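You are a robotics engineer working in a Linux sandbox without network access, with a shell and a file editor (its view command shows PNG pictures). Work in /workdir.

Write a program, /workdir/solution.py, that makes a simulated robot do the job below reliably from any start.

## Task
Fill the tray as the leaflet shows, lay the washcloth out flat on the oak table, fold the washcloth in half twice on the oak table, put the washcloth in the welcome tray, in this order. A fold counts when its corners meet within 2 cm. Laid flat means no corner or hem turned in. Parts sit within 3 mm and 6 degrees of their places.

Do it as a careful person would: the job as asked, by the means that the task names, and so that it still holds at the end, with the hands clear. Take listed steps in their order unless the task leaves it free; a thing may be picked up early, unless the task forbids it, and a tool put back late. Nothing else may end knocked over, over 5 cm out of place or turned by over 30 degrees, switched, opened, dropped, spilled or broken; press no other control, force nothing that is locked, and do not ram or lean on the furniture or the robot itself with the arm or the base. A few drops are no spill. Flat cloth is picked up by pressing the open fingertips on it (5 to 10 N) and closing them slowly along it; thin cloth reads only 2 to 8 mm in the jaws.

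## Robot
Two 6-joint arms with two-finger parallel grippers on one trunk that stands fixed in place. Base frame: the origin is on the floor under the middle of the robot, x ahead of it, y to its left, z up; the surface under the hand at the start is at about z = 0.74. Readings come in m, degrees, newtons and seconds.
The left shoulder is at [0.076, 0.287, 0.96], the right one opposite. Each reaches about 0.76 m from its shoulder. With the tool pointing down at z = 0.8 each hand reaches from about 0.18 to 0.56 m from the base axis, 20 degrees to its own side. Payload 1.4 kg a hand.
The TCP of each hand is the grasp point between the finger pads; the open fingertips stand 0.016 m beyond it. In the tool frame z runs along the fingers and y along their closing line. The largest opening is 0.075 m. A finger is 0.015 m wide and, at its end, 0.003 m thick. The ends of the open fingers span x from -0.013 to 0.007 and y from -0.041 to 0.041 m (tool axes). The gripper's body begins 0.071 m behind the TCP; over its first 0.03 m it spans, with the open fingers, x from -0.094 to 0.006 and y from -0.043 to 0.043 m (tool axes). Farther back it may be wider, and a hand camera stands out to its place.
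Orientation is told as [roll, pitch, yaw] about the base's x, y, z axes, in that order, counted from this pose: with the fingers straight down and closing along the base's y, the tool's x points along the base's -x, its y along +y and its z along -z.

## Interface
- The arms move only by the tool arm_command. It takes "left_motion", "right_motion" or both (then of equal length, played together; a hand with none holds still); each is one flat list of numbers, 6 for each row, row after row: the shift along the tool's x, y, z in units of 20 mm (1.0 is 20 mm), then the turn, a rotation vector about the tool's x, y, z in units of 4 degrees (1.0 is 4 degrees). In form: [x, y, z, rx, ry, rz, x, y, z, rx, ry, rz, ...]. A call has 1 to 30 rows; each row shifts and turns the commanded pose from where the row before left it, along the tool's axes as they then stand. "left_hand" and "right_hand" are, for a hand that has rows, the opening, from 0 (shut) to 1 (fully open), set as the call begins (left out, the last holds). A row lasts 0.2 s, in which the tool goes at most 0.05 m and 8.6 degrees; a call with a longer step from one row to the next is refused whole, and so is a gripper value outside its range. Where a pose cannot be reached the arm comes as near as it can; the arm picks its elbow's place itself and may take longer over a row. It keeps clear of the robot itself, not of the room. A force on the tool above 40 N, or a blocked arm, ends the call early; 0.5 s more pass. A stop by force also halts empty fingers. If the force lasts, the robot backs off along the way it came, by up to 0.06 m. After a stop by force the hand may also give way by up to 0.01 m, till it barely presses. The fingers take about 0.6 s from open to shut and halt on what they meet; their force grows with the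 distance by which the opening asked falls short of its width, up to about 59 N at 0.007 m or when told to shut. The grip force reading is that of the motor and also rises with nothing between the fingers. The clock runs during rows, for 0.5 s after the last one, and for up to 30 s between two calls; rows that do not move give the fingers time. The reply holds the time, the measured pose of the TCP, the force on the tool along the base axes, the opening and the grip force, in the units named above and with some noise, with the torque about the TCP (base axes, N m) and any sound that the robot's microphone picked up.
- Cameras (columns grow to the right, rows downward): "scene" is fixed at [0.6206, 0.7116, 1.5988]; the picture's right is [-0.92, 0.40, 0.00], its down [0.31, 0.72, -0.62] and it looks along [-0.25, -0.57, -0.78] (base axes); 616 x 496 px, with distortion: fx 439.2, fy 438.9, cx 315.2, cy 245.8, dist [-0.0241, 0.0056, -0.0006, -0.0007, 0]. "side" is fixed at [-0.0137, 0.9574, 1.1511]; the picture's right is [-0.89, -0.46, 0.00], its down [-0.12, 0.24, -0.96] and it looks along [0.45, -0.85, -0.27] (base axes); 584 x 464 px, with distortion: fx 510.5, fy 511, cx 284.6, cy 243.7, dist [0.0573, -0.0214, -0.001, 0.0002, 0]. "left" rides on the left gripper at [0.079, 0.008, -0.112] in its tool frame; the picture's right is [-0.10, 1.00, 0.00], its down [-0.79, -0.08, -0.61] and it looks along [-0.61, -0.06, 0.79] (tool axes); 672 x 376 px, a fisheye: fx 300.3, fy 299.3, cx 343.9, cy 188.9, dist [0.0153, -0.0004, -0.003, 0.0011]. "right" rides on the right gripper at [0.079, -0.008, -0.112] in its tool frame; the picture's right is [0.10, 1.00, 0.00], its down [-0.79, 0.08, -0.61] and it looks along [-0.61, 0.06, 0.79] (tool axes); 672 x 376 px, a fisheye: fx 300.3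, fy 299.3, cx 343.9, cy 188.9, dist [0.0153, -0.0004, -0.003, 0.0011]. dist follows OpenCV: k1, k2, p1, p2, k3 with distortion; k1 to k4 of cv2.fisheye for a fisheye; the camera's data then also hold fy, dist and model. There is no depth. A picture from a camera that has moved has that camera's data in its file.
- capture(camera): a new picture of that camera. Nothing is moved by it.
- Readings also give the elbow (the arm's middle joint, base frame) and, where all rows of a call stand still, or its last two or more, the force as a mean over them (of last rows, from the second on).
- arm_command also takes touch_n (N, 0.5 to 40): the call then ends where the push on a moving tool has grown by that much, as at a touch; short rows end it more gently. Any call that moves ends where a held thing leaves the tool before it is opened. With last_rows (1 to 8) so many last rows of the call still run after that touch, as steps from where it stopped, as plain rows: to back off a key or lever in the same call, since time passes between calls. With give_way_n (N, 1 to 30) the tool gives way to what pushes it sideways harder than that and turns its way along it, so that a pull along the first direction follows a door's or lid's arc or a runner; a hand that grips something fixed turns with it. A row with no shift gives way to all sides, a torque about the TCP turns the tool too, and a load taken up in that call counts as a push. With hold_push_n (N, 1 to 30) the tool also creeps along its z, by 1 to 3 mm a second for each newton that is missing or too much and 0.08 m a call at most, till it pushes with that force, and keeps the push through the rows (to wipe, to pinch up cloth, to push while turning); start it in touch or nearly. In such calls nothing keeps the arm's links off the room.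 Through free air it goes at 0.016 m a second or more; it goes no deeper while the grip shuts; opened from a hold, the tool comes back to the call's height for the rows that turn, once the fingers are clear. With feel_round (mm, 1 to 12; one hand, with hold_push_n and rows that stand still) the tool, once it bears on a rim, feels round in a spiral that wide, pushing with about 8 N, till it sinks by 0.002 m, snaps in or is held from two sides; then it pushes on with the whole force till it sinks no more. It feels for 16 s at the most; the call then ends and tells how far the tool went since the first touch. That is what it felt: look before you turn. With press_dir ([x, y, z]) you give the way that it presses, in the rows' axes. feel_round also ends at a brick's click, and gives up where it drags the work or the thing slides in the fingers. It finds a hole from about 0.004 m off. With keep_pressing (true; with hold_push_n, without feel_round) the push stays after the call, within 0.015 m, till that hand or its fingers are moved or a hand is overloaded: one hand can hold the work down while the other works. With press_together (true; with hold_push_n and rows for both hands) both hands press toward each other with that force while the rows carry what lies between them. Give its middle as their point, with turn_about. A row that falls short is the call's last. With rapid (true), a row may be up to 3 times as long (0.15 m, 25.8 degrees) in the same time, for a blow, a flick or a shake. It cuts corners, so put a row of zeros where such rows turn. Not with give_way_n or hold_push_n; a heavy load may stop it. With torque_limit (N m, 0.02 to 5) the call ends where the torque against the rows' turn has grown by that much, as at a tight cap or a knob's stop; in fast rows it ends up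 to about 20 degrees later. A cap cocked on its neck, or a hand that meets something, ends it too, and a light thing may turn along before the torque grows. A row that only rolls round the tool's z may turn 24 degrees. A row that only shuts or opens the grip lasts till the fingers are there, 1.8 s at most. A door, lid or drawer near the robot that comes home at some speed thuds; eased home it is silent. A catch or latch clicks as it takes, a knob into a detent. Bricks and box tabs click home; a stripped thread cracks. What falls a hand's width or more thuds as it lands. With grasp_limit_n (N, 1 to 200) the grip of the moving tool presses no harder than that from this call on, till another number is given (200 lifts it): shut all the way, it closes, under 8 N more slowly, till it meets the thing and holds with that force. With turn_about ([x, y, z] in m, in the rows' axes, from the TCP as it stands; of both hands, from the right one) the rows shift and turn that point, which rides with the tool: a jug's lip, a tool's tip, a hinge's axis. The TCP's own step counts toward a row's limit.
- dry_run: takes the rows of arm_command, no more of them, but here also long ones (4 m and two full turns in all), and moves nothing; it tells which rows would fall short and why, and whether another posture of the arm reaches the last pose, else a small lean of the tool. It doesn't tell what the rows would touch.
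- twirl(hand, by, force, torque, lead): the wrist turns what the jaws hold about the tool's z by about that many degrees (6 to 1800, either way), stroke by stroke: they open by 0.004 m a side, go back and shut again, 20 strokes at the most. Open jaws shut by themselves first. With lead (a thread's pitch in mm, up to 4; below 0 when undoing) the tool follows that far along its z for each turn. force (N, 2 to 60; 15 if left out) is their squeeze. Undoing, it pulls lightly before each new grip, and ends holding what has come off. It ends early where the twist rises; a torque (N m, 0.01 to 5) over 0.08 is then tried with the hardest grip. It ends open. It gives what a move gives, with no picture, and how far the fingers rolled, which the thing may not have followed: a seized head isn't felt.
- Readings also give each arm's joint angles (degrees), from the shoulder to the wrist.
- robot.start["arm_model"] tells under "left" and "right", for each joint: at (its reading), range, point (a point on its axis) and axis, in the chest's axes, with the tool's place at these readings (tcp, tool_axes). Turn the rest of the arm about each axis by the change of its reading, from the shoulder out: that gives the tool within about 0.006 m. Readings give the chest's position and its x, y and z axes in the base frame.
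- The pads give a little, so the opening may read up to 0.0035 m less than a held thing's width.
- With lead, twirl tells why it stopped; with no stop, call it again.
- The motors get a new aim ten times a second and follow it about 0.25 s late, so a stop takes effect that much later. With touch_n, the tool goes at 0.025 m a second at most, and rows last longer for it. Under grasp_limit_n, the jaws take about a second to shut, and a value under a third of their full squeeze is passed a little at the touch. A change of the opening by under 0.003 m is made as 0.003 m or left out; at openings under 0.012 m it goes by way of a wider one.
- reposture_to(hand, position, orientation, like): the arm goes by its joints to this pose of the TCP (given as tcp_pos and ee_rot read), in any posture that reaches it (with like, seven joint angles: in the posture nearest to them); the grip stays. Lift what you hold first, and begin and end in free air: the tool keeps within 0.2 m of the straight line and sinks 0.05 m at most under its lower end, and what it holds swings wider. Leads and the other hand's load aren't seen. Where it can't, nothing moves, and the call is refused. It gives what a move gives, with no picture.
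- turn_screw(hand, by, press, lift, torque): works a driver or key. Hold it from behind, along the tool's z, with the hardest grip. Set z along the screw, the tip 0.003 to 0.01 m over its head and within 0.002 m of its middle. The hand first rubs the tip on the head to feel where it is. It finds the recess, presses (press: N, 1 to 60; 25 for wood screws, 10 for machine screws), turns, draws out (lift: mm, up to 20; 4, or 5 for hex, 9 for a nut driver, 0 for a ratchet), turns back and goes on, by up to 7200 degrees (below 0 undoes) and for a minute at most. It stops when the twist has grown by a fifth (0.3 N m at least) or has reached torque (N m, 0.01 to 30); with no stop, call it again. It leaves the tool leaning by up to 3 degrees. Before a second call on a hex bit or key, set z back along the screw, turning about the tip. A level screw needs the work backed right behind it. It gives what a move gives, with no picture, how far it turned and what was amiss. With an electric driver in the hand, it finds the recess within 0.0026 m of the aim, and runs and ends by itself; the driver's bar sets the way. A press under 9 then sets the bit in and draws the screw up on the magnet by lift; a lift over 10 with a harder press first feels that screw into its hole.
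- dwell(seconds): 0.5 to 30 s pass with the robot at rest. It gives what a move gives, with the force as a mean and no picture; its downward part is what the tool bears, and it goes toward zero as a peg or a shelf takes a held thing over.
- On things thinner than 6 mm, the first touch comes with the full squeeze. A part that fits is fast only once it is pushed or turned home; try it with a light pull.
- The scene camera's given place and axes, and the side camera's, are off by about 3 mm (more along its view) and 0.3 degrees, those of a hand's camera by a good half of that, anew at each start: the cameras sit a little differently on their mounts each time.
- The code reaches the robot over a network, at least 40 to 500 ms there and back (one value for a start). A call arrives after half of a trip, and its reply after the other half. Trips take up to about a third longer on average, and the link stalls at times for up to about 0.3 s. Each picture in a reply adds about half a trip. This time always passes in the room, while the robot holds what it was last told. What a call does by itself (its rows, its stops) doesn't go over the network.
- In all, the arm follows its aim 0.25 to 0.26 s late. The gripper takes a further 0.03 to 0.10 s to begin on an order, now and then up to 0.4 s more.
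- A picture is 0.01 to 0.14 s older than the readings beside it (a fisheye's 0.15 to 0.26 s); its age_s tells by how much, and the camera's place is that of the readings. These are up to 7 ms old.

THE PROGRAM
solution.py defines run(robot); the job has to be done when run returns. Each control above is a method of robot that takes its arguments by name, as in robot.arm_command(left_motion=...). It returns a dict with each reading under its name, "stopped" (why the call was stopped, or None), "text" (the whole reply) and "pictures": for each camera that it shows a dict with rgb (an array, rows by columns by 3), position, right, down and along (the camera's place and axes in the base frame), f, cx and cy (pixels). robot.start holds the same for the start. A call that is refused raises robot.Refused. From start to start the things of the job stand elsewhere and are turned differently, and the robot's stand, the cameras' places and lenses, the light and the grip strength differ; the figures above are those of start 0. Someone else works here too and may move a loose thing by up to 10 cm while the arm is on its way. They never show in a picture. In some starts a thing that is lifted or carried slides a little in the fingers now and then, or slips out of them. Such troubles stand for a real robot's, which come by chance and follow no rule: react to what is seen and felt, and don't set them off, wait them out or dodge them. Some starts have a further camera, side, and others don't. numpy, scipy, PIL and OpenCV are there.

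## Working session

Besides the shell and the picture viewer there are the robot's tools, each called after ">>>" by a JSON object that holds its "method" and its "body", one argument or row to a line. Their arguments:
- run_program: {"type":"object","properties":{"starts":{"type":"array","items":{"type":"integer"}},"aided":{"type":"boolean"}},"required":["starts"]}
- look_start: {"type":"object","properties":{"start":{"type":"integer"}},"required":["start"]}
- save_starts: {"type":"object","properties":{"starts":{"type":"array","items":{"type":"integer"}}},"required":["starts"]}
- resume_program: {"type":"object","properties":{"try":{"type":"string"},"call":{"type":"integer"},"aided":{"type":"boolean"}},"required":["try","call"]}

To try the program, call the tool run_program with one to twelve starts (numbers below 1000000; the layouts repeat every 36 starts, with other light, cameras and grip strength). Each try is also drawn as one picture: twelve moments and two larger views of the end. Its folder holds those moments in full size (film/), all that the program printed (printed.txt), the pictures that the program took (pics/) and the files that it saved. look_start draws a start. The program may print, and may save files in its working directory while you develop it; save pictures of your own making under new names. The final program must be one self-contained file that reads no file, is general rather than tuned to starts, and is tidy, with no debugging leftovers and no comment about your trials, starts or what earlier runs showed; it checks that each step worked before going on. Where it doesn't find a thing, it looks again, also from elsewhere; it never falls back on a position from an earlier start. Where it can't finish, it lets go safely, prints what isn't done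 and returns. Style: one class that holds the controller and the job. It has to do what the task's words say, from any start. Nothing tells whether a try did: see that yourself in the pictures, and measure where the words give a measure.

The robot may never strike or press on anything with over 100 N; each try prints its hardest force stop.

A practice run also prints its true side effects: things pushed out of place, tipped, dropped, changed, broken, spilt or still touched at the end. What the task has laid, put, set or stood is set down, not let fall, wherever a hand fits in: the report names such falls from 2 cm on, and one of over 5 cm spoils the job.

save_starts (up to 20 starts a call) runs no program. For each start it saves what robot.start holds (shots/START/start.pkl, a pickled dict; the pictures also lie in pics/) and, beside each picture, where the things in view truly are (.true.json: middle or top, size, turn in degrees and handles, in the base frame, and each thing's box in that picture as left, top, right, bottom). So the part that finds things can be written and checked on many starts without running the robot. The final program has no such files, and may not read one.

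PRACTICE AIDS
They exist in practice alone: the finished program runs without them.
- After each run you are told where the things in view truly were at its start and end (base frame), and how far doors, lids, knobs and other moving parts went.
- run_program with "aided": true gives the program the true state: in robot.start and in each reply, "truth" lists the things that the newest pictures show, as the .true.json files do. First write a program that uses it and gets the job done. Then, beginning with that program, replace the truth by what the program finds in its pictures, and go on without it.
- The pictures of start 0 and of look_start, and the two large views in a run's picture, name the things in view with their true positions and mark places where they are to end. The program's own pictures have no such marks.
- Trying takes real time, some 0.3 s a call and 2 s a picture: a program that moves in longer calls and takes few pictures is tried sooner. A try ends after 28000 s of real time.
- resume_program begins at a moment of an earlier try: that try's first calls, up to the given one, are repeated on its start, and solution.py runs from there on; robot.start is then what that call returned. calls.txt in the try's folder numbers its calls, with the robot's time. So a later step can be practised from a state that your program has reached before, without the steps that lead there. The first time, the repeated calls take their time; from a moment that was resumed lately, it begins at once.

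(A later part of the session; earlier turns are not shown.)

>>> {"method": "run_program", "body": {
  "starts": [28,35,21,20,27,5],
  "aided": true
}}

```text
start 28: the program ran to its end; ended at 662 s after 400 calls; force stops 0; side effects: none; picture: runs/048_start28/film.png
truly, at the start (base frame, m): monoi flask middle [0.355, -0.467, 0.779], turned -126.0 degrees; lotion flask middle [0.473, -0.441, 0.779], turned 93.0 degrees; bath salts flask middle [0.548, -0.459, 0.779], turned 92.0 degrees; guest soap middle [0.705, -0.415, 0.752], turned -77.0 degrees; bud vase middle [0.598, -0.061, 0.764], turned 26.0 degrees; tiare flower middle [0.692, -0.011, 0.751], turned -49.0 degrees; washcloth middle [0.417, -0.03, 0.76], its own corners [[0.384, 0.06, 0.743], [0.455, -0.017, 0.744], [0.53, -0.137, 0.76], [0.304, -0.04, 0.743]], 35% lying open; oak table top [0.625, 0.275, 0.74], turned -90.0 degrees; welcome tray top [0.433, -0.275, 0.746], turned -90.0 degrees; welcome tray middle [0.48, -0.275, 0.751], turned -90.0 degrees
truly, at the end (base frame, m): monoi flask middle [0.612, -0.204, 0.785], turned -90.0 degrees; lotion flask middle [0.614, -0.251, 0.785], turned 105.0 degrees; bath salts flask middle [0.615, -0.297, 0.785], turned 101.0 degrees; guest soap middle [0.566, -0.274, 0.764], turned -90.0 degrees; bud vase middle [0.614, -0.344, 0.77], turned -3.0 degrees; tiare flower middle [0.616, -0.343, 0.791], turned -142.0 degrees; washcloth middle [0.417, -0.03, 0.76], its own corners [[0.384, 0.06, 0.743], [0.455, -0.017, 0.744], [0.531, -0.137, 0.759], [0.304, -0.04, 0.743]], 35% lying open; oak table top [0.625, 0.275, 0.74], turned -90.0 degrees; welcome tray top [0.445, -0.276, 0.746], turned -90.0 degrees; welcome tray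 middle [0.492, -0.275, 0.751], turned -90.0 degrees; leaflet middle [0.853, -0.206, 0.873], turned -90.0 degrees; orange t-shirt middle [0.512, 0.499, 0.766], its own corners (two of the hem, then the upper outer ends) [[0.53, 0.491, 0.741], [0.496, 0.549, 0.741], [0.474, 0.586, 0.745], [0.579, 0.426, 0.741]], the middle of its top edge [0.512, 0.614, 0.741], 24% lying open
parts [-2  1  0  0] [0 1 0 0] [1 2 0 0] [0 1 0 0] [2 2 0 0] [-1  1  0  0] t 661
cpu 73 MB 328 t 660.9 calls 400

start 35: the program ran to its end; ended at 1010 s after 381 calls; force stops 0; side effects: none; picture: runs/048_start35/film.png
truly, at the start (base frame, m): monoi flask middle [0.67, -0.33, 0.779], turned -80.0 degrees; lotion flask middle [0.334, -0.397, 0.779], turned -18.0 degrees; bath salts flask middle [0.446, -0.37, 0.779], turned -168.0 degrees; guest soap middle [0.646, -0.249, 0.752], turned -56.0 degrees; bud vase middle [0.516, -0.068, 0.764], turned 166.0 degrees; tiare flower middle [0.751, 0.08, 0.751], turned -168.0 degrees; washcloth middle [0.414, 0.126, 0.757], its own corners [[0.379, 0.222, 0.743], [0.446, 0.143, 0.743], [0.53, 0.006, 0.743], [0.287, 0.107, 0.743]], 38% lying open; oak table top [0.575, 0.325, 0.74], turned -90.0 degrees; welcome tray top [0.383, -0.225, 0.746], turned -90.0 degrees; welcome tray middle [0.43, -0.225, 0.751], turned -90.0 degrees
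truly, at the end (base frame, m): monoi flask middle [0.551, -0.155, 0.785], turned -60.0 degrees; lotion flask middle [0.551, -0.201, 0.785], turned 6.0 degrees; bath salts flask middle [0.551, -0.248, 0.785], turned -158.0 degrees; guest soap middle [0.388, -0.269, 0.758], turned -86.0 degrees; bud vase middle [0.551, -0.295, 0.77], turned 132.0 degrees; tiare flower middle [0.756, 0.106, 0.773], turned 175.0 degrees; washcloth middle [0.414, 0.126, 0.757], its own corners [[0.379, 0.222, 0.743], [0.446, 0.143, 0.743], [0.53, 0.006, 0.743], [0.287, 0.107, 0.743]], 38% lying open; oak table top [0.575, 0.325, 0.74], turned -90.0 degrees; welcome tray top [0.383, -0.225, 0.746], turned -90.0 degrees; flower block middle [0.663, 0.112, 0.754], turned -90.0 degrees; leaflet middle [0.803, -0.175, 0.873], turned -90.0 degrees; orange t-shirt middle [0.462, 0.549, 0.766], its own corners (two of the hem, then the upper outer ends) [[0.48, 0.541, 0.741], [0.446, 0.599, 0.741], [0.424, 0.636, 0.745], [0.529, 0.476, 0.741]], the middle of its top edge [0.462, 0.664, 0.741], 24% lying open; welcome tray middle [0.43, -0.225, 0.751], turned -90.0 degrees
parts [-1  0  0  0] [-1  1  0  0] [-1  1  0  0] [-1  0  0  0] [204 401 -18 180] [-117  -44   -6    0] t 1006
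Traceback (most recent call last):
  File "solution.py", line 2656, in run
  File "solution.py", line 2671, in experiment
  File "solution.py", line 1804, in fill_tray
  File "solution.py", line 1785, in fill
RuntimeError: the flower is not in its place
cpu 199 MB 291 t 1006.0 calls 381

start 21: the program ran to its end; ended at 556 s after 390 calls; force stops 0; side effects: none; picture: runs/048_start21/film.png
truly, at the start (base frame, m): monoi flask middle [0.354, -0.338, 0.779], turned 60.0 degrees; lotion flask middle [0.236, -0.332, 0.779], turned 129.0 degrees; bath salts flask middle [0.299, -0.319, 0.779], turned -20.0 degrees; guest soap middle [0.505, -0.346, 0.752], turned 2.0 degrees; bud vase middle [0.59, -0.09, 0.764], turned -80.0 degrees; tiare flower middle [0.507, 0.144, 0.751], turned 0.0 degrees; washcloth middle [0.374, 0.174, 0.761], its own corners [[0.387, 0.26, 0.743], [0.393, 0.159, 0.742], [0.442, 0.064, 0.744], [0.297, 0.241, 0.756]], 25% lying open; oak table top [0.525, 0.375, 0.74], turned -90.0 degrees; welcome tray top [0.333, -0.175, 0.746], turned -90.0 degrees; flower block middle [0.468, 0.135, 0.754], turned -72.0 degrees; welcome tray middle [0.38, -0.175, 0.751], turned -90.0 degrees
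truly, at the end (base frame, m): monoi flask middle [0.505, -0.105, 0.785], turned 89.0 degrees; lotion flask middle [0.503, -0.152, 0.785], turned -163.0 degrees; bath salts flask middle [0.501, -0.199, 0.785], turned -11.0 degrees; guest soap middle [0.456, -0.174, 0.764], turned -92.0 degrees; bud vase middle [0.5, -0.246, 0.77], turned -149.0 degrees; tiare flower middle [0.5, -0.244, 0.792], turned 151.0 degrees; washcloth middle [0.374, 0.174, 0.761], its own corners [[0.387, 0.26, 0.743], [0.393, 0.159, 0.742], [0.442, 0.064, 0.744], [0.297, 0.241, 0.756]], 25% lying open; oak table top [0.525, 0.375, 0.74], turned -90.0 degrees; welcome tray top [0.334, -0.17, 0.746], turned -92.0 degrees; welcome tray middle [0.381, -0.171, 0.751], turned -92.0 degrees; flower block middle [0.468, 0.135, 0.754], turned -72.0 degrees; orange t-shirt middle [0.412, 0.599, 0.766], its own corners (two of the hem, then the upper outer ends) [[0.43, 0.591, 0.741], [0.396, 0.65, 0.741], [0.374, 0.686, 0.745], [0.479, 0.526, 0.741]], the middle of its top edge [0.412, 0.714, 0.741], 24% lying open; leaflet middle [0.756, -0.079, 0.873], turned -90.0 degrees
parts [0 0 0 0] [-1  0  0  0] [-1  0  0  0] [ 0 -1  0  0] [-1  1  1  3] [0 0 0 0] t 555
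cpu 48 MB 260 t 555.1 calls 390

start 20: the program ran to its end; ended at 492 s after 288 calls; force stops 0; side effects: none; picture: runs/048_start20/film.png
truly, at the start (base frame, m): monoi flask middle [0.649, -0.085, 0.779], turned -15.0 degrees; lotion flask middle [0.516, -0.359, 0.779], turned 84.0 degrees; bath salts flask middle [0.437, -0.316, 0.779], turned -97.0 degrees; guest soap middle [0.645, -0.246, 0.752], turned -82.0 degrees; bud vase middle [0.541, 0.041, 0.764], turned -83.0 degrees; tiare flower middle [0.525, 0.219, 0.751], turned 71.0 degrees; washcloth middle [0.393, 0.118, 0.757], its own corners [[0.361, 0.209, 0.743], [0.427, 0.134, 0.743], [0.521, 0.044, 0.743], [0.263, 0.079, 0.743]], 38% lying open; oak table top [0.575, 0.375, 0.74], turned -90.0 degrees; welcome tray top [0.383, -0.175, 0.746], turned -90.0 degrees; welcome tray middle [0.43, -0.175, 0.751], turned -90.0 degrees; flower block middle [0.625, 0.055, 0.754], turned -90.0 degrees
truly, at the end (base frame, m): monoi flask middle [0.555, -0.105, 0.785], turned -10.0 degrees; lotion flask middle [0.552, -0.152, 0.785], turned 90.0 degrees; bath salts flask middle [0.551, -0.199, 0.785], turned -102.0 degrees; guest soap middle [0.506, -0.175, 0.764], turned -92.0 degrees; bud vase middle [0.551, -0.246, 0.77], turned -122.0 degrees; tiare flower middle [0.551, -0.245, 0.791], turned 144.0 degrees; washcloth middle [0.393, 0.118, 0.757], its own corners [[0.361, 0.209, 0.743], [0.427, 0.134, 0.743], [0.521, 0.044, 0.743], [0.263, 0.079, 0.743]], 38% lying open; oak table top [0.575, 0.375, 0.74], turned -90.0 degrees; welcome tray top [0.383, -0.171, 0.746], turned -91.0 degrees; welcome tray middle [0.43, -0.172, 0.751], turned -91.0 degrees; leaflet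 middle [0.794, -0.128, 0.873], turned -89.0 degrees; flower block middle [0.625, 0.055, 0.754], turned -90.0 degrees; orange t-shirt middle [0.462, 0.599, 0.766], its own corners (two of the hem, then the upper outer ends) [[0.48, 0.591, 0.741], [0.446, 0.649, 0.741], [0.424, 0.686, 0.745], [0.529, 0.526, 0.741]], the middle of its top edge [0.462, 0.714, 0.741], 24% lying open
parts [ 2 -1  0  0] [ 0 -1  0  0] [-1 -1  0  0] [ 0 -2  0  0] [ 0 -1  0  0] [ 1 -2  0  0] t 490
cpu 37 MB 268 t 490.2 calls 288

start 27: the program ran to its end; ended at 404 s after 241 calls; force stops 0; side effects: none; picture: runs/048_start27/film.png
truly, at the start (base frame, m): monoi flask middle [0.564, -0.318, 0.779], turned 62.0 degrees; lotion flask middle [0.286, -0.324, 0.779], turned 4.0 degrees; bath salts flask middle [0.392, -0.368, 0.779], turned -96.0 degrees; guest soap middle [0.467, -0.356, 0.752], turned -170.0 degrees; bud vase middle [0.562, 0.083, 0.764], turned -44.0 degrees; tiare flower middle [0.365, -0.03, 0.751], turned -130.0 degrees; washcloth middle [0.421, 0.16, 0.76], its own corners [[0.437, 0.254, 0.743], [0.453, 0.15, 0.743], [0.467, 0.105, 0.774], [0.312, 0.205, 0.743]], 30% lying open; oak table top [0.575, 0.375, 0.74], turned -90.0 degrees; welcome tray top [0.383, -0.175, 0.746], turned -90.0 degrees; welcome tray middle [0.43, -0.175, 0.751], turned -90.0 degrees; flower block middle [0.625, 0.055, 0.754], turned -90.0 degrees
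truly, at the end (base frame, m): monoi flask middle [0.552, -0.106, 0.785], turned 85.0 degrees; lotion flask middle [0.551, -0.152, 0.785], turned 59.0 degrees; bath salts flask middle [0.552, -0.199, 0.785], turned -85.0 degrees; guest soap middle [0.505, -0.175, 0.764], turned -90.0 degrees; bud vase middle [0.553, -0.246, 0.77], turned -48.0 degrees; tiare flower middle [0.553, -0.246, 0.791], turned 123.0 degrees; washcloth middle [0.421, 0.16, 0.76], its own corners [[0.437, 0.254, 0.743], [0.453, 0.15, 0.743], [0.467, 0.105, 0.774], [0.312, 0.205, 0.743]], 30% lying open; oak table top [0.575, 0.375, 0.74], turned -90.0 degrees; welcome tray top [0.383, -0.175, 0.746], turned -90.0 degrees; welcome tray middle [0.43, -0.175, 0.751], turned -90.0 degrees; orange t-shirt middle [0.462, 0.599, 0.766], its own corners (two of the hem, then the upper outer ends) [[0.48, 0.591, 0.741], [0.446, 0.649, 0.741], [0.424, 0.686, 0.745], [0.529, 0.526, 0.741]], the middle of its top edge [0.462, 0.714, 0.741], 24% lying open; leaflet middle [0.79, -0.074, 0.873], turned -94.0 degrees; flower block middle [0.625, 0.055, 0.754], turned -90.0 degrees
parts [ 0 -1  0  0] [-1  0  0  0] [0 0 0 0] [ 1 -1  0  0] [ 1 -1  0  0] [0 0 0 0] t 403
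cpu 37 MB 258 t 403.0 calls 241

start 5: the program ran to its end; ended at 436 s after 302 calls; force stops 0; side effects: none; picture: runs/048_start5/film.png
truly, at the start (base frame, m): monoi flask middle [0.403, -0.437, 0.779], turned 129.0 degrees; lotion flask middle [0.49, -0.491, 0.779], turned 2.0 degrees; bath salts flask middle [0.331, -0.432, 0.779], turned -39.0 degrees; guest soap middle [0.68, -0.304, 0.752], turned 71.0 degrees; bud vase middle [0.564, -0.43, 0.764], turned -63.0 degrees; tiare flower middle [0.55, 0.136, 0.751], turned 125.0 degrees; washcloth middle [0.429, 0.045, 0.757], its own corners [[0.389, 0.137, 0.743], [0.462, 0.064, 0.743], [0.546, -0.052, 0.784], [0.302, 0.02, 0.743]], 38% lying open; oak table top [0.625, 0.275, 0.74], turned -90.0 degrees; welcome tray top [0.433, -0.275, 0.746], turned -90.0 degrees; welcome tray middle [0.48, -0.275, 0.751], turned -90.0 degrees
truly, at the end (base frame, m): monoi flask middle [0.602, -0.205, 0.785], turned 160.0 degrees; lotion flask middle [0.601, -0.253, 0.785], turned 22.0 degrees; bath salts flask middle [0.601, -0.298, 0.785], turned -24.0 degrees; guest soap middle [0.555, -0.275, 0.764], turned 90.0 degrees; bud vase middle [0.602, -0.344, 0.77], turned -45.0 degrees; tiare flower middle [0.603, -0.345, 0.791], turned 158.0 degrees; washcloth middle [0.429, 0.045, 0.757], its own corners [[0.389, 0.137, 0.743], [0.462, 0.064, 0.743], [0.546, -0.052, 0.784], [0.302, 0.02, 0.743]], 38% lying open; oak table top [0.625, 0.275, 0.74], turned -90.0 degrees; welcome tray top [0.433, -0.275, 0.746], turned -90.0 degrees; welcome tray middle [0.48, -0.275, 0.751], turned -90.0 degrees; leaflet middle [0.832, -0.182, 0.873], turned -89.0 degrees; flower block middle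 [0.675, -0.045, 0.754], turned -90.0 degrees; orange t-shirt middle [0.512, 0.499, 0.766], its own corners (two of the hem, then the upper outer ends) [[0.53, 0.491, 0.741], [0.496, 0.549, 0.741], [0.474, 0.586, 0.745], [0.579, 0.426, 0.741]], the middle of its top edge [0.512, 0.614, 0.741], 24% lying open
parts [0 0 0 0] [-1 -1  0  0] [-1  1  0  0] [0 1 0 0] [1 0 0 0] [0 0 0 0] t 435
cpu 40 MB 295 t 435.0 calls 302
```

```bash
cd /workdir/dev; ls; wc -l src/*.py; ls /workdir/runs | tail -30
```

```text
__pycache__
build.py
calib.pkl
common.py
cv.py
cz.py
devtools.py
devtools_names.py
e1.py
e2.py
e3.py
e4.py
ed.py
exp
fs.py
fs1.py
fs2.py
go.sh
job.py
kin.py
lg.py
ov.py
rp.py
sheet.py
src
src_ctx10a
src_ctx11a
src_ctx12a
src_ctx6
src_ctx9a
st.py
t1.py
t10.py
t11.py
t12.py
t13.py
t14.py
t15.py
t16.py
t17.py
t18.py
t19.py
t2.py
t20.py
t21.py
t22.py
t23.py
t24.py
t25.py
t26.py
t27.py
t28.py
t29.py
t3.py
t30.py
t31.py
t32.py
t33.py
t34.py
t35.py
t36.py
t4.py
t40.py
t41.py
t42.py
t43.py
t44.py
t45.py
t46.py
t47.py
t48.py
t5.py
t50.py
t51.py
t52.py
t53.py
t54.py
t55.py
t56.py
t57.py
t58.py
t59.py
t6.py
t60.py
t61.py
t62.py
t63.py
t64.py
t65.py
t66.py
t67.py
t68.py
t69.py
t7.py
t70.py
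t71.py
t72.py
t73.py
t74.py
t75.py
t76.py
t77.py
t78.py
t79.py
t8.py
t80.py
t81.py
t82.py
t83.py
t84.py
t85.py
t9.py
trayfit.py
zoom.py
   175 src/a_head.py
   233 src/b_arm.py
   266 src/c_sight.py
   223 src/d_plan.py
    14 src/e_reach.py
   253 src/f_find.py
   641 src/g_parts.py
   565 src/h_cloth.py
    79 src/i_job.py
  2449 total
042_start30
042_start32
042_start35
042_start4
042_start5
042_start6
043_start20
043_start27
043_start3
043_start35
045_start20
045_start27
045_start28
045_start3
045_start35
045_start5
046_start10
046_start20
046_start21
046_start27
046_start28
046_start5
047_start20
047_start27
048_start20
048_start21
048_start27
048_start28
048_start35
048_start5
```

```bash
cd /workdir/dev; cat src/h_cloth.py
```

```text
    # ------------------------------------------------------------------ seeing the cloth

    def footprint(self, views, middle, half, height=0.004):
        """The cloth's outline near a spot, counterclockwise in even steps, and where the pictures cut it off; None if it is not there."""
        grid = self.level_grid(np.subtract(middle[:2], half), np.add(middle[:2], half), TABLE + height, STEP)
        votes, seen = np.zeros((2,) + grid.shape[:2])
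        for view in views:
            pixels = self.project(view, grid)
            weight = self.clear(view, pixels) * unit(view["place"] - grid)[..., 2] ** 16
            votes += weight * self.sample(self.likeness(view, "cloth"), pixels)
            seen += weight
        mask = ndimage.gaussian_filter(votes / (seen + 1e-12), 0.6) > 0.5
        contours = cv2.findContours(np.uint8(ndimage.binary_closing(mask, iterations=2) | mask), cv2.RETR_EXTERNAL, cv2.CHAIN_APPROX_NONE)[0]
        contour = max(contours, key=cv2.contourArea, default=None)
        if contour is None or cv2.contourArea(contour) * STEP ** 2 < 0.001:
            return None, None
        j, i = contour[:, 0].T
        points = np.c_[ndimage.gaussian_filter1d(grid[i, j], 1, axis=0, mode="wrap"), ~ndimage.binary_erosion(seen > 1e-9, iterations=2)[i, j]]
        points = points if enclosed(points) > 0 else points[::-1]
        run = np.cumsum(size((points - np.roll(points, 1, 0))[:, :2]))
        points = self.resample(np.arange(0, run[-1], STEP), run, points, period=run[-1])
        return points[:, :3], points[:, 3] > 0

    def see_cloth(self, about, height=0.004):
        """The whole outline of the cloth, from as many pictures as it takes, beginning with these points."""
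        views, places = [], [self.patch(self.site + [x, y, 0], 0.17) for x, y in ((0, 0), (0, 0.22), (0, -0.25), (0.2, 0))]
        for _ in range(8):
            views.append(self.observe(HANDS, about, 0.34, 0, views, 0.2))
            views = [view for view in views if view is not None]
            outline, cut = self.footprint(views, self.site, 0.55, height)
            if outline is not None and not cut.any():
                self.cloth_views = views
                return outline
            if outline is not None:
                about = np.r_[self.patch(outline[cut][cut.sum() // 2], 0.06), outline[cut][::10]]
            elif places:
                about = places.pop(0)
        raise RuntimeError("the washcloth is not to be seen")

    @staticmethod
    def tips(outline, cut=None):
        """The corners of an outline: index, point, angle and inward heading."""
        count = round(0.022 / STEP)
        before, after = (heading((np.roll(outline, shift, 0) - outline).T) for shift in (count, -count))
        angle = (before - after) % 360
        sharpest = (angle == ndimage.minimum_filter1d(angle, count + 1, mode="wrap")) & (angle < 140)
        if cut is not None:
            sharpest &= ~ndimage.maximum_filter1d(cut, count + 1, mode="wrap")
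        return [dict(index=k, point=outline[k], angle=angle[k], inward=after[k] + angle[k] / 2) for k in np.flatnonzero(sharpest)]

    @staticmethod
    def between(outline, one, two):
        """The stretch of an outline from one corner to another."""
        return np.roll(outline, -one["index"], 0)[:(two["index"] - one["index"]) % len(outline) + 1]

    def hems(self, outline):
        """Pairs of corners, with how unlike the ends of one whole hem they look."""
        pairs = []
        for one, two in itertools.permutations(self.tips(outline), 2):
            arc = self.between(outline, one, two)
            if size(arc[-1] - arc[0]) > 0.1:
                courses = np.unwrap(heading((arc[10:] - arc[:-10]).T), period=360)
                dents = np.clip(-np.diff(courses[::8]), 0, None).sum()
                blunt = sum(max(tip["angle"] - 95, 0) / 20 + max(70 - tip["angle"], 0) / 60 for tip in (one, two))
                doubled = sum(size((tip["point"] - point)[:2]) < 0.05 for tip in (one, two) for point in self.doubled)
                pairs.append((abs(len(arc) * STEP - CLOTH) / 0.04 + dents / 50 + np.ptp(courses) / 100 + blunt + 1.5 * doubled, one, two))
        return sorted(pairs, key=lambda pair: pair[0])

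    def square(self, outline):
        """The corners of a cloth that lies open, from the near left one on counterclockwise, and how far it is from flat."""
        tips = [tip for tip in self.tips(outline) if tip["angle"] < 115]
        if len(tips) != 4:
            return None, np.inf
        faults = [(1 - enclosed(outline) / CLOTH ** 2) * CLOTH]
        for one, two in zip(tips, tips[1:] + tips[:1]):
            arc = self.between(outline, one, two)
            faults += [CLOTH - size(arc[-1] - arc[0]), 1.3 * abs((arc - arc[0]) @ np.cross(UP, unit(arc[-1] - arc[0]))).max()]
        corners = np.array([tip["point"] - 0.002 * toward(tip["inward"]) for tip in tips])
        return np.roll(corners, -(corners[:, 0] - corners[:, 1]).argmin(), 0), max(faults)

    def tip_again(self, view, known):
        """The point at which to pinch a corner, from a closer picture; the corner may stand up from the table."""
        tips = []
        for height in (0.006, 0.022, 0.04):
            outline, cut = self.footprint([view], known["point"], 0.09, height)
            tips += [(size((tip["point"] - known["point"])[:2]) + abs(wrap(tip["inward"] - known["inward"])) / 3000 + height / 3, tip)
                     for tip in ([] if outline is None else self.tips(outline, cut))]
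        _, tip = min(tips + [(0.06, known)], key=lambda pair: pair[0])
        point = tip["point"] + 0.022 * toward(tip["inward"])
        if tip is known and self.sample(self.likeness(view, "cloth"), self.project(view, point[None]))[0] < 0.5:
            raise RuntimeError("the washcloth's corner is not where it was")
        self.say("tip again", tip is not known, (tip["point"] - known["point"]) * 1000)
        return point

    def box(self, outline):
        """Middle, forward and leftward directions and half sizes of the rectangle round an outline."""
        middle, _, angle = cv2.minAreaRect(np.float32(outline[:, :2]))
        ahead = toward(wrap(angle, 90))
        left = np.cross(UP, ahead)
        return spot(middle, TABLE), ahead, left, np.ptp(outline @ ahead) / 2, np.ptp(outline @ left) / 2

    def hem(self, view, point, out, reach=0.035):
        """How far beyond a point the cloth ends in a level direction; None if a picture does not show it."""
        offsets = np.arange(-reach, reach, 0.001)
        lines = point + offsets[:, None, None] * out + np.linspace(-0.008, 0.008, 5)[:, None] * np.cross(UP, out)
        pixels = self.project(view, lines)
        like, free = self.sample(self.likeness(view, "cloth"), pixels) > 0.5, self.clear(view, pixels)
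        ends = ndimage.binary_erosion(free, np.ones((5, 1)))[:-1] & like[:-1] & ~like[1:]
        found = [offsets[np.flatnonzero(column)[-1]] + 0.0005 for column in ends.T if column.any()]
        return np.median(found) if len(found) > 2 else None

    def corner(self, view, guess, one, two, reach=0.035):
        """Where a picture shows the corner whose hems face these two ways; None if it does not."""
        for _ in range(2):
            for out, other in ((one, two), (two, one)):
                beyond = self.hem(view, guess - 0.025 * other, out, reach)
                if beyond is None:
                    return None
                guess = guess + beyond * out
        return guess

    def find_site(self, views):
        """Choose where the cloth is to be spread: beside the tray, just inside the table's near edge."""
        grid = self.level_grid((0.13, self.tray[1] - 0.2), (self.tray[0] - 0.12, self.tray[1] + 0.45), TABLE, STEP)
        rises, seen = np.zeros((2, len(grid) - 2))
        for view in views:
            pixels = self.project(view, grid)
            free = self.clear(view, pixels)
            bright, free = self.sample(self.tints(view), pixels)[..., 2], free[2:] & free[:-2]
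            rises += (np.clip(bright[2:] - bright[:-2], -0.3, 0.3) * free).sum(1)
            seen += free.sum(1)
        self.edge = grid[(rises / (seen + 100)).argmax() + 1, 0, 0]
        self.site = np.array([max(self.edge + 0.034, 0.235) + CLOTH / 2, max(self.tray[1] + 0.29, 0.03), TABLE])

    # ------------------------------------------------------------------ handling the cloth

    def pinches(self, hand, point, across, opening, skews=(0,)):
        """Ways to pinch at a spot with the jaws closing about along a heading, the best first."""
        side, skew, pitch = (np.ravel(axis) for axis in np.meshgrid((90, -90), skews, np.arange(-45, 41, 5)))
        out = heading(point - self.arm[hand]["base"])
        yaws = out + wrap(across + side + skew - out)
        tools = facing(yaws, pitch)
        costs = self.strain(hand, spot(point, self.floor(point) + 0.004) - TIP * tools[..., 2], tools, np.full(len(yaws), opening), ())
        costs += abs(skew) / 30 + abs(pitch + 5) / 30
        return [dict(hand=hand, point=point, yaw=yaws[k], tool=tools[k], cost=costs[k]) for k in np.argsort(costs)
                if np.isfinite(costs[k]) and point[0] - abs(tools[k, 0, 1]) * opening / 2 > self.edge - 0.002]

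    def pair(self, options, opening):
        """The easiest two of these pinches, one for each hand, in which the hands keep apart; None if there are none."""
        best, bodies = {}, []
        for hand in HANDS:
            best[hand] = sorted(options[hand], key=lambda option: option["cost"])[:25]
            if not best[hand]:
                return None
            points, tools = (np.array([option[key] for option in best[hand]]) for key in ("point", "tool"))
            places = points - TIP * tools[..., 2]
            bodies.append(self.body(hand, np.stack([self.joints_for(hand, places + far * self.retreat(tools), tools) for far in (0, 0.1)], 1), opening))
        gaps = self.apart((bodies[0][0][:, None], bodies[0][1]), bodies[1]).min(-1)
        costs = np.where(gaps > 0.065, np.add.outer(*([option["cost"] for option in best[hand]] for hand in HANDS)), np.inf)
        choice = np.unravel_index(costs.argmin(), costs.shape)
        return {hand: best[hand][k] for hand, k in zip(HANDS, choice)} if np.isfinite(costs.min()) else None

    def by_tips(self, hand, point, tool, ease=True):
        """The tool pose that brings the fingertips to a point."""
        tool = self.eased(hand, point - TIP * tool[:, 2], tool) if ease else tool
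        return point - TIP * tool[:, 2], tool

    def clearance(self, poses, width):
        """Distance between the two arms at tool poses."""
        return self.apart(*(self.body(hand, self.joints_for(hand, *poses[hand]), width) for hand in HANDS))

    def abreast(self, points, tools):
        """Tool poses that bring both hands' fingertips to points, leaning apart as far as the hands need."""
        hinge = np.cross(UP, unit(points["left"] - points["right"]))
        for lean in np.radians(range(0, 60, 8)):
            poses = {hand: self.by_tips(hand, points[hand], turn(-self.arm[hand]["side"] * lean * hinge) @ tools[hand]) for hand in HANDS}
            if self.clearance(poses, 0.02) > 0.065:
                break
        return poses

    def hover(self, grips, opening):
        """Bring hands over the spots of their pinches, and look."""
        for hand in HANDS:
            if hand not in grips:
                self.park(hand)
        for aside in np.arange(0, 0.07, 0.015):
            poses = {hand: self.clear_pose(hand, grip["point"] - TIP * grip["tool"][:, 2] - [0, aside * self.arm[hand]["side"], 0],
                                           grip["tool"], self.retreat(grip["tool"])) for hand, grip in grips.items()}
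            if len(poses) < 2 or self.clearance(poses, JAW) > 0.06:
                break
        try:
            for hand, pose in poses.items():
                self.travel(hand, self.joints_for(hand, *pose), opening)
                self.busy.add(hand)
        finally:
            self.busy.clear()
        return {hand: self.look(hand) for hand in grips}

    def haul(self, paths, step=0.025, **options):
        """Straight moves with cloth in the jaws."""
        why = self.glide(paths, step, stray=0.06, **options)
        if why or min(self.width(hand) for hand in paths) < 0.001:
            raise RuntimeError(f"the washcloth is no longer held as it was: {why}")

    def press(self, grips, height, force):
        """Press the fingertips on the cloth; returns the tool poses at which they meet it."""
        poses = {hand: self.by_tips(hand, spot(grip["point"], self.floor(grip["point"]) + height), grip["tool"], False) for hand, grip in grips.items()}
        if self.glide({hand: [(place + 0.04 * self.retreat(tool), tool), (place + 0.012 * UP, tool)] for hand, (place, tool) in poses.items()},
                      0.02, stray=0.03):
            raise RuntimeError("the hands cannot get down to the washcloth")
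        rests = {hand: self.joints_for(hand, *pose) for hand, pose in poses.items()}
        self.play({hand: q + np.outer((0, 0.5, 1, 1), self.bearing(hand, q, -force * UP) - q) for hand, q in rests.items()})
        return poses

    def pinch(self, grips, height=0.002, force=8):
        """Press the open fingertips on the cloth, shut them and lift a little."""
        poses = self.press(grips, height, force)
        self.hold_still(list(grips), 2, 0.0, grasp_limit_n=200)
        self.play({hand: self.joints_for(hand, place + np.outer((0, 0.008, 0.016, 0.016), UP), np.array([tool] * 4))
                   for hand, (place, tool) in poses.items()})
        self.say("pinched", [round(self.width(hand) * 1000, 1) for hand in grips])
        if min(self.width(hand) for hand in grips) < 0.001:
            raise RuntimeError("the fingers have not caught the washcloth")

    def let_go(self, hands, opening, sweep=np.zeros(3)):
        """Open the jaws, draw them off the cloth and take the hands up; notes where they leave a corner that is doubled."""
        self.doubled = [self.pose(hand)[0] for hand in hands if self.width(hand) > 0.0062]
        self.hold_still(hands, 1, opening)
        with contextlib.suppress(RuntimeError):
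            ends = {hand: self.by_tips(hand, place + TIP * tool[:, 2] + sweep, tool) for hand, (place, tool) in zip(hands, map(self.goal, hands))}
            self.glide({hand: [end, self.clear_pose(hand, *end)] for hand, end in ends.items()}, 0.015, stray=0.06)
        self.withdraw(hands)

    def abandon_cloth(self):
        """After a mishap: lower whatever part of the cloth is still held onto its site, and let go."""
        holding = [hand for hand in HANDS if 0.001 < self.width(hand) < 0.02]
        for hand in HANDS:
            if hand not in holding:
                self.hold_still([hand], 1, 0.06)
                self.withdraw([hand])
        if holding:
            points, tools = ({hand: self.goal(hand)[k] for hand in holding} for k in (0, 1))
            middle = np.mean(list(points.values()), 0)
< truncated lines 245-325 >
...s(hand, point, across, 0.06, range(-75, 76, 15))[:1]]
        if grips:
            grip = min(grips, key=lambda grip: grip["cost"] + 8 * size((np.array(stations) - self.arm[grip["hand"]]["base"])[:, :2]).max())
            hand = grip["hand"]
            self.hover({hand: grip}, 0.06)
            self.pinch({hand: grip}, height)
            self.haul({hand: [self.by_tips(hand, station, grip["tool"]) for station in stations]})
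            self.let_go([hand], 0.06)
        return bool(grips)

    def nudge(self, outline, shift, ranks):
        """Draw the cloth along the table by a part of its outline that ranks first."""
        for k in np.argsort(ranks)[:120:10]:
            point = outline[k] + 0.03 * unit(outline.mean(0) - outline[k])
            if self.drag(point, heading(shift), [spot(point + share * shift, self.floor(point + share * shift) + rise)
                                                 for share, rise in ((0, 0.03), (0.3, 0.025), (0.7, 0.02), (1, 0.012))]):
                return

    def uncover(self, name):
        """Draw the cloth off a part that was last seen at its edge, or aside if a part is nowhere to be seen."""
        if self.clues or name in self.things and self.tray_local(self.middle(name))[1] < TRAY_HALF[1]:
            return
        outline = self.see_cloth(self.patch(self.site, 0.17))
        if name in self.things:
            gaps = size(outline[:, None, :2] - np.array(self.things[name]["posts"])[:, :2]).min(1)
            self.say("uncover", name, gaps.min())
            if gaps.min() < 0.012:
                self.nudge(outline, 0.07 * unit(spot(outline.mean(0) - self.middle(name), 0)), abs(gaps - 0.035))
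        else:
            shift = spot(self.site + [0, 0.06 * np.sign(self.site[1] - outline[:, 1].mean()), 0] - outline.mean(0), 0)
            self.say("uncover", name, shift)
            self.nudge(outline, shift, -outline @ shift)

    def tumble(self, outline):
        """Lift the cloth by its rightmost corner, so that it hangs open, and lay it down with its lowest corner on the right."""
        for tip in sorted(self.tips(outline), key=lambda tip: tip["point"][1] + self.dice.uniform(0, 0.05)):
            point = tip["point"] + 0.022 * toward(tip["inward"])
            top = self.site + [0, -0.09, 0.42]
            stations = [spot(point + share * (top - point), TABLE + height) for share, height in ((0, 0.06), (0.4, 0.2), (0.8, 0.34), (1, 0.42))]
            stations += [self.site + [0, y, height] for y, height in ((-0.02, 0.3), (0.08, 0.16), (0.16, 0.05), (0.18, 0.012))]
            self.say("tumble", point)
            if self.drag(point, tip["inward"] + 90, stations, 0.002):
                return

    def flatten(self):
        """Lay the cloth out flat at its site; returns its corners."""
        last, before, strokes = "spread", float(self.folded), []
        for attempt in range(2 * self.patience):
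            outline = self.see_cloth(self.patch(self.site, 0.17))
            (corners, fault), share = self.square(outline), enclosed(outline) / CLOTH ** 2
            self.report("seen", outline, fault)
            placed = fault < 0.06 and abs(heading(corners[3] - corners[0])) < 15 and self.near_grips(corners)
            if placed and fault < 0.012 + 0.001 * min(attempt, 8):
                return corners
            with self.attempt(self.abandon_cloth):
                if placed and strokes:
                    self.say("smooth", self.smooth(corners, strokes.pop(0)))
                    continue
                hems = [(cost + self.dice.uniform(0, 0.15 * attempt), one, two) for cost, one, two in self.hems(outline)]
                plans = [(cost, self.plan_spread(one, two)) for cost, one, two in hems[:6]]
                _, plan = min(((cost + 0.4 * share * plan["cost"], plan) for cost, plan in plans if plan), key=lambda pair: pair[0], default=(0, None))
                self.say("hems", " ".join(f"{c:.1f}/{p['cost'] if p else 99:.1f}" for c, p in plans))
                shift = self.site + [0.02, 0, 0] - spot((outline.min(0) + outline.max(0)) / 2, TABLE)
                stuck = share < min(before + 0.05, 0.7) if last == "spread" else last == "tumble" and self.doubled
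                before = share
                if last != "nudge" and not stuck and size(shift) > 0.03 and hems and not plans[0][1]:
                    last = "nudge"
                    self.say("nudge", shift)
                    self.nudge(outline, shift, -outline @ shift)
                elif plan and not stuck:
                    last, strokes = "spread", [(0, 1), (3, 2)]
                    self.say("spread", plan["way"], *[np.r_[g["tip"]["point"][:2] * 1000, g["yaw"], g["end"]].round() for g in plan["grips"].values()])
                    self.spread(**plan)
                else:
                    last = "tumble"
                    self.tumble(outline)
        raise RuntimeError("the washcloth does not lie flat")

    # ------------------------------------------------------------------ folding and stowing the cloth

    def near_grips(self, corners):
        """The pinches with which both hands take the near hem of the open cloth by its ends; None if they cannot."""
        left, options = unit(corners[0] - corners[1]), {}
        back = np.cross(UP, left)
        for hand, corner in zip(HANDS, corners):
            side = self.arm[hand]["side"]
            options[hand] = [grip for grip in self.pinches(hand, corner - 0.014 * back + 0.018 * side * left, heading(back), 0.033, (0, -15, 15))
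                             if abs(grip["yaw"] - heading(left) + 90 - 90 * side) < 20]
        return self.pair(options, 0.033)

    def fold_over(self, corners):
        """Fold the flat cloth's near hem onto its far one, with a hand at each corner.

        The top layer is laid a little to the left, since it takes the inner way round the second fold.
        """
        ahead, left = unit(corners[2:].sum(0) - corners[:2].sum(0)), unit(corners[0] - corners[1])
        near, far, out = dict(zip(HANDS, corners[:2])), dict(zip(HANDS, corners[:1:-1])), dict(zip(HANDS, (left, -left)))
        grips = self.near_grips(corners)
        for hand, view in self.hover(grips, 0.033).items():
            found = self.corner(view, near[hand], np.cross(UP, left), out[hand], 0.02)
            if found is None:
                raise RuntimeError("the washcloth's corner is not where it was")
            grips[hand]["point"] = grips[hand]["point"] + found - near[hand]
        self.pinch(grips)
        self.folded = True
        self.report("pinched")
        starts = {hand: grip["point"] for hand, grip in grips.items()}
        pull = np.clip(starts["left"][0] / 2 + starts["right"][0] / 2 - 0.24, 0, None) * ahead
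        far = {hand: far[hand] - pull for hand in HANDS}
        flaps = {hand: np.interp(self.width(hand), (0.0023, 0.0033, 0.005), (0.02, 0.03, 0.035)) * ahead + 0.018 * out[hand] for hand in HANDS}
        ends = {hand: far[hand] - flaps[hand] for hand in HANDS}

        def path(stations):
            path = [self.abreast({hand: spot(starts[hand] - pull + share * (ends[hand] - starts[hand] + pull), TABLE + height) for hand in HANDS},
                                 {hand: turn(np.radians(roll) * left) @ facing(grips[hand]["yaw"], -5) for hand in HANDS}) for share, height, roll in stations]
            return {hand: [station[hand] for station in path] for hand in HANDS}

        self.haul(path(((0, 0.025, 0), (0.1, 0.05, 0), (0.3, 0.085, 7), (0.5, 0.1, 14), (0.7, 0.085, 25))), 0.02)
        for hand in HANDS:
            found = self.corner(self.look(hand), far[hand] - 0.01 * ahead, ahead, out[hand])
            self.spy.log[-1].update(found=found)
            if found is not None:
                far[hand], ends[hand] = found, found - flaps[hand]
        spare = size(ends["left"] - ends["right"]) - size(starts["left"] - starts["right"]) - 0.008
        ends = {hand: ends[hand] - spare / 2 * out[hand] + 0.007 * left for hand in HANDS}
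        self.haul(path(((0.85, 0.055, 35), (0.94, 0.028, 35))), 0.015)
        for hand in HANDS:
            view, point = self.look(hand), spot(far[hand] - 0.008 * out[hand], TABLE + 0.004)
            beyond = self.hem(view, point, ahead, 0.025), self.hem(view, point - CLOTH / 2 * ahead - 0.012 * out[hand] + 0.005 * UP, -ahead)
            self.say("bottom layer", hand, beyond)
            if None not in beyond:
                ends[hand] = ends[hand] + np.clip(sum(beyond) / 2, -0.008, 0.008) * ahead
        self.report("short")
        self.haul(path(((1, 0.025, 35), (1, 0.016, 35))), 0.01)
        self.report("over")
        self.let_go(HANDS, 0.03, 0.02 * ahead + 0.02 * UP)

    def fold_across(self, outline):
        """Fold the right end of the once folded cloth onto its left end."""
        middle, ahead, left, depth, length = self.box(outline)
        hand, hem, inset = "left", middle + depth * ahead + 0.006 * UP, 0.021 * left - 0.05 * ahead
        grip = next((grip for grip in self.pinches(hand, hem - length * left + inset, heading(left), 0.042) if abs(grip["yaw"]) < 90), None)
        if not grip:
            raise RuntimeError("the washcloth's end is out of reach")
        found = self.corner(self.hover({hand: grip}, 0.042)[hand], hem - length * left, ahead, -left, 0.02)
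        if found is None:
            raise RuntimeError("the washcloth's end is not where it was")
        start = grip["point"] = found + inset
        self.pinch({hand: grip}, 0.003)
        self.report("pinched")
        if self.width(hand) < 0.004:
            raise RuntimeError("the fingers have not caught both layers of the washcloth")
        target, flap = hem + (length - 0.012) * left + 0.01 * UP, np.interp(self.width(hand), (0.004, 0.007), (0.018, 0.028))

        def path(stations):
            end = target - 0.041 * ahead - flap * left
            return {hand: [self.by_tips(hand, spot(start + share * (end - start), TABLE + height), turn(-np.radians(roll) * ahead) @ grip["tool"])
                           for share, height, roll in stations]}

        self.haul(path(((0.1, 0.045, 0), (0.3, 0.085, 9), (0.5, 0.1, 18), (0.7, 0.085, 32))), 0.02)
        found = self.corner(self.look(hand), target, ahead, left)
        self.spy.log[-1].update(found=found)
        target = target if found is None else found
        self.haul(path(((0.85, 0.062, 45), (0.94, 0.036, 45))), 0.015)
        self.haul(path(((1, 0.033, 45), (1, 0.024, 45))), 0.01)
        self.report("over")
        self.let_go([hand], 0.035, 0.02 * left + 0.02 * UP)

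    def layers(self, outline):
        """How many times a cloth with this outline is neatly folded: 2, 1, or else 0."""
        _, _, _, depth, length = self.box(outline)
        neat = enclosed(outline) > 0.85 * 4 * depth * length and 0.14 < 2 * depth < 0.17
        return neat * (2 * (0.14 < 2 * length < 0.172) + (0.285 < 2 * length < 0.322))

    def fold_twice(self):
        """Lay the cloth out flat and fold it twice, beginning anew where a fold goes wrong."""
        done = tries = 0
        for _ in range(self.patience):
            corners = None if done else self.flatten()
            with self.attempt(self.abandon_cloth):
                self.fold_across(outline) if done else self.fold_over(corners)
            outline = self.see_cloth(self.patch((0.45, self.site[1] + 0.07 * done), (0.1, 0.17 - 0.07 * done)), 0.008 + 0.004 * done)
            count = self.layers(outline)
            self.report(f"fold{done + 1}", outline, np.array(self.box(outline)[3:]) * 2000, count)
            if count == 2 and done:
                return
            tries = tries + 1 if done else 0
            done = int(count == 1 and tries < 3)
        raise RuntimeError("the washcloth is not folded")

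    def draw_in(self, outline):
        """Take the folded cloth by its closed fold and draw it over the rim into the tray's bay.

        The hand leans back over the cloth on the way, which keeps the layers from sliding on each other.
        """
        middle, ahead, left, _, length = self.box(outline)
        point, frame = middle - (length - 0.04) * left + 0.012 * UP, turn([0, 0, self.tray[2]])
        bay = self.tray_points([BAY[0], 0, BAY_FLOOR])
        x, y, _ = (point - bay) @ frame
        stations = [(point + 0.012 * UP - 0.01 * left, 0, 10)] * int(y > 0.15) + [(bay + frame @ [share * x, run, rise], -swing * x, 40) for share, run, rise, swing in (
            (0.4, 0.24, 0.045, 180), (0.05, 0.19, 0.065, 100), (0, 0.13, 0.065, 20), (0, 0.05, 0.055, 0), (0, 0.01, 0.035, 0),
            (0, -0.02, 0.015, 0)) if run < max(y - 0.02, -0.01)]

        def poses(grip):
            square = turn(np.radians(-heading(ahead)) * UP) @ grip["tool"]
            return [(station, frame @ turn(np.radians(yaw) * UP) @ turn([-np.radians(roll), 0, 0]) @ square) for station, yaw, roll in stations]

        grips = [grip for hand in HANDS for grip in self.pinches(hand, point, heading(left), 0.064, (0, -15, 15)) if abs(grip["yaw"]) < 90]
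        for grip in grips:
            station, tool = poses(grip)[-1]
            grip["cost"] += 6 * size(twist(self.by_tips(grip["hand"], station, tool)[1] @ tool.T)) + 8 * size((bay - self.arm[grip["hand"]]["base"])[:2])
        if not grips:
            raise RuntimeError("the washcloth's fold is out of reach")
        grip = min(grips, key=lambda grip: grip["cost"])
        hand = grip["hand"]
        beyond = self.hem(self.hover({hand: grip}, 0.064)[hand], point - 0.04 * left, -left, 0.02)
        if beyond is None:
            raise RuntimeError("the washcloth's fold is not where it was")
        grip["point"] = point - beyond * left
        self.pinch({hand: grip}, 0.006)
        self.report("pinched", None, hand, np.degrees(np.arcsin(grip["tool"][2, 0])), x, y)
        if self.width(hand) < 0.008:
            raise RuntimeError("the fingers have not caught all layers of the washcloth")
        self.haul({hand: [self.by_tips(hand, *pose) for pose in poses(grip)]}, 0.015)
        self.report("in", None, np.degrees(twist(self.pose(hand)[1] @ poses(grip)[-1][1].T)).round())
        self.let_go([hand], 0.06)

    def stow(self):
        """Put the folded cloth into the tray's bay."""
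        about = self.patch((0.45, self.site[1] + 0.07), 0.1)
        for attempt in range(self.patience):
            self.refind_tray()
            outline = self.see_cloth(about, 0.018 if attempt else 0.012)
            beyond = (abs(self.tray_local(outline)[:, :2] - (BAY[0], 0)) - BAY[1:]).max()
            self.report("stowed" if attempt else "before", outline, np.array(self.box(outline)[3:]) * 2000, beyond, heading(self.box(outline)[1]))
            if beyond < 0.004 * attempt:
                return
            with self.attempt(self.abandon_cloth):
                self.draw_in(outline)
                about = self.patch(self.tray_points([BAY[0], 0, 0]), 0.11)
        raise RuntimeError("the washcloth is not in the tray")
```

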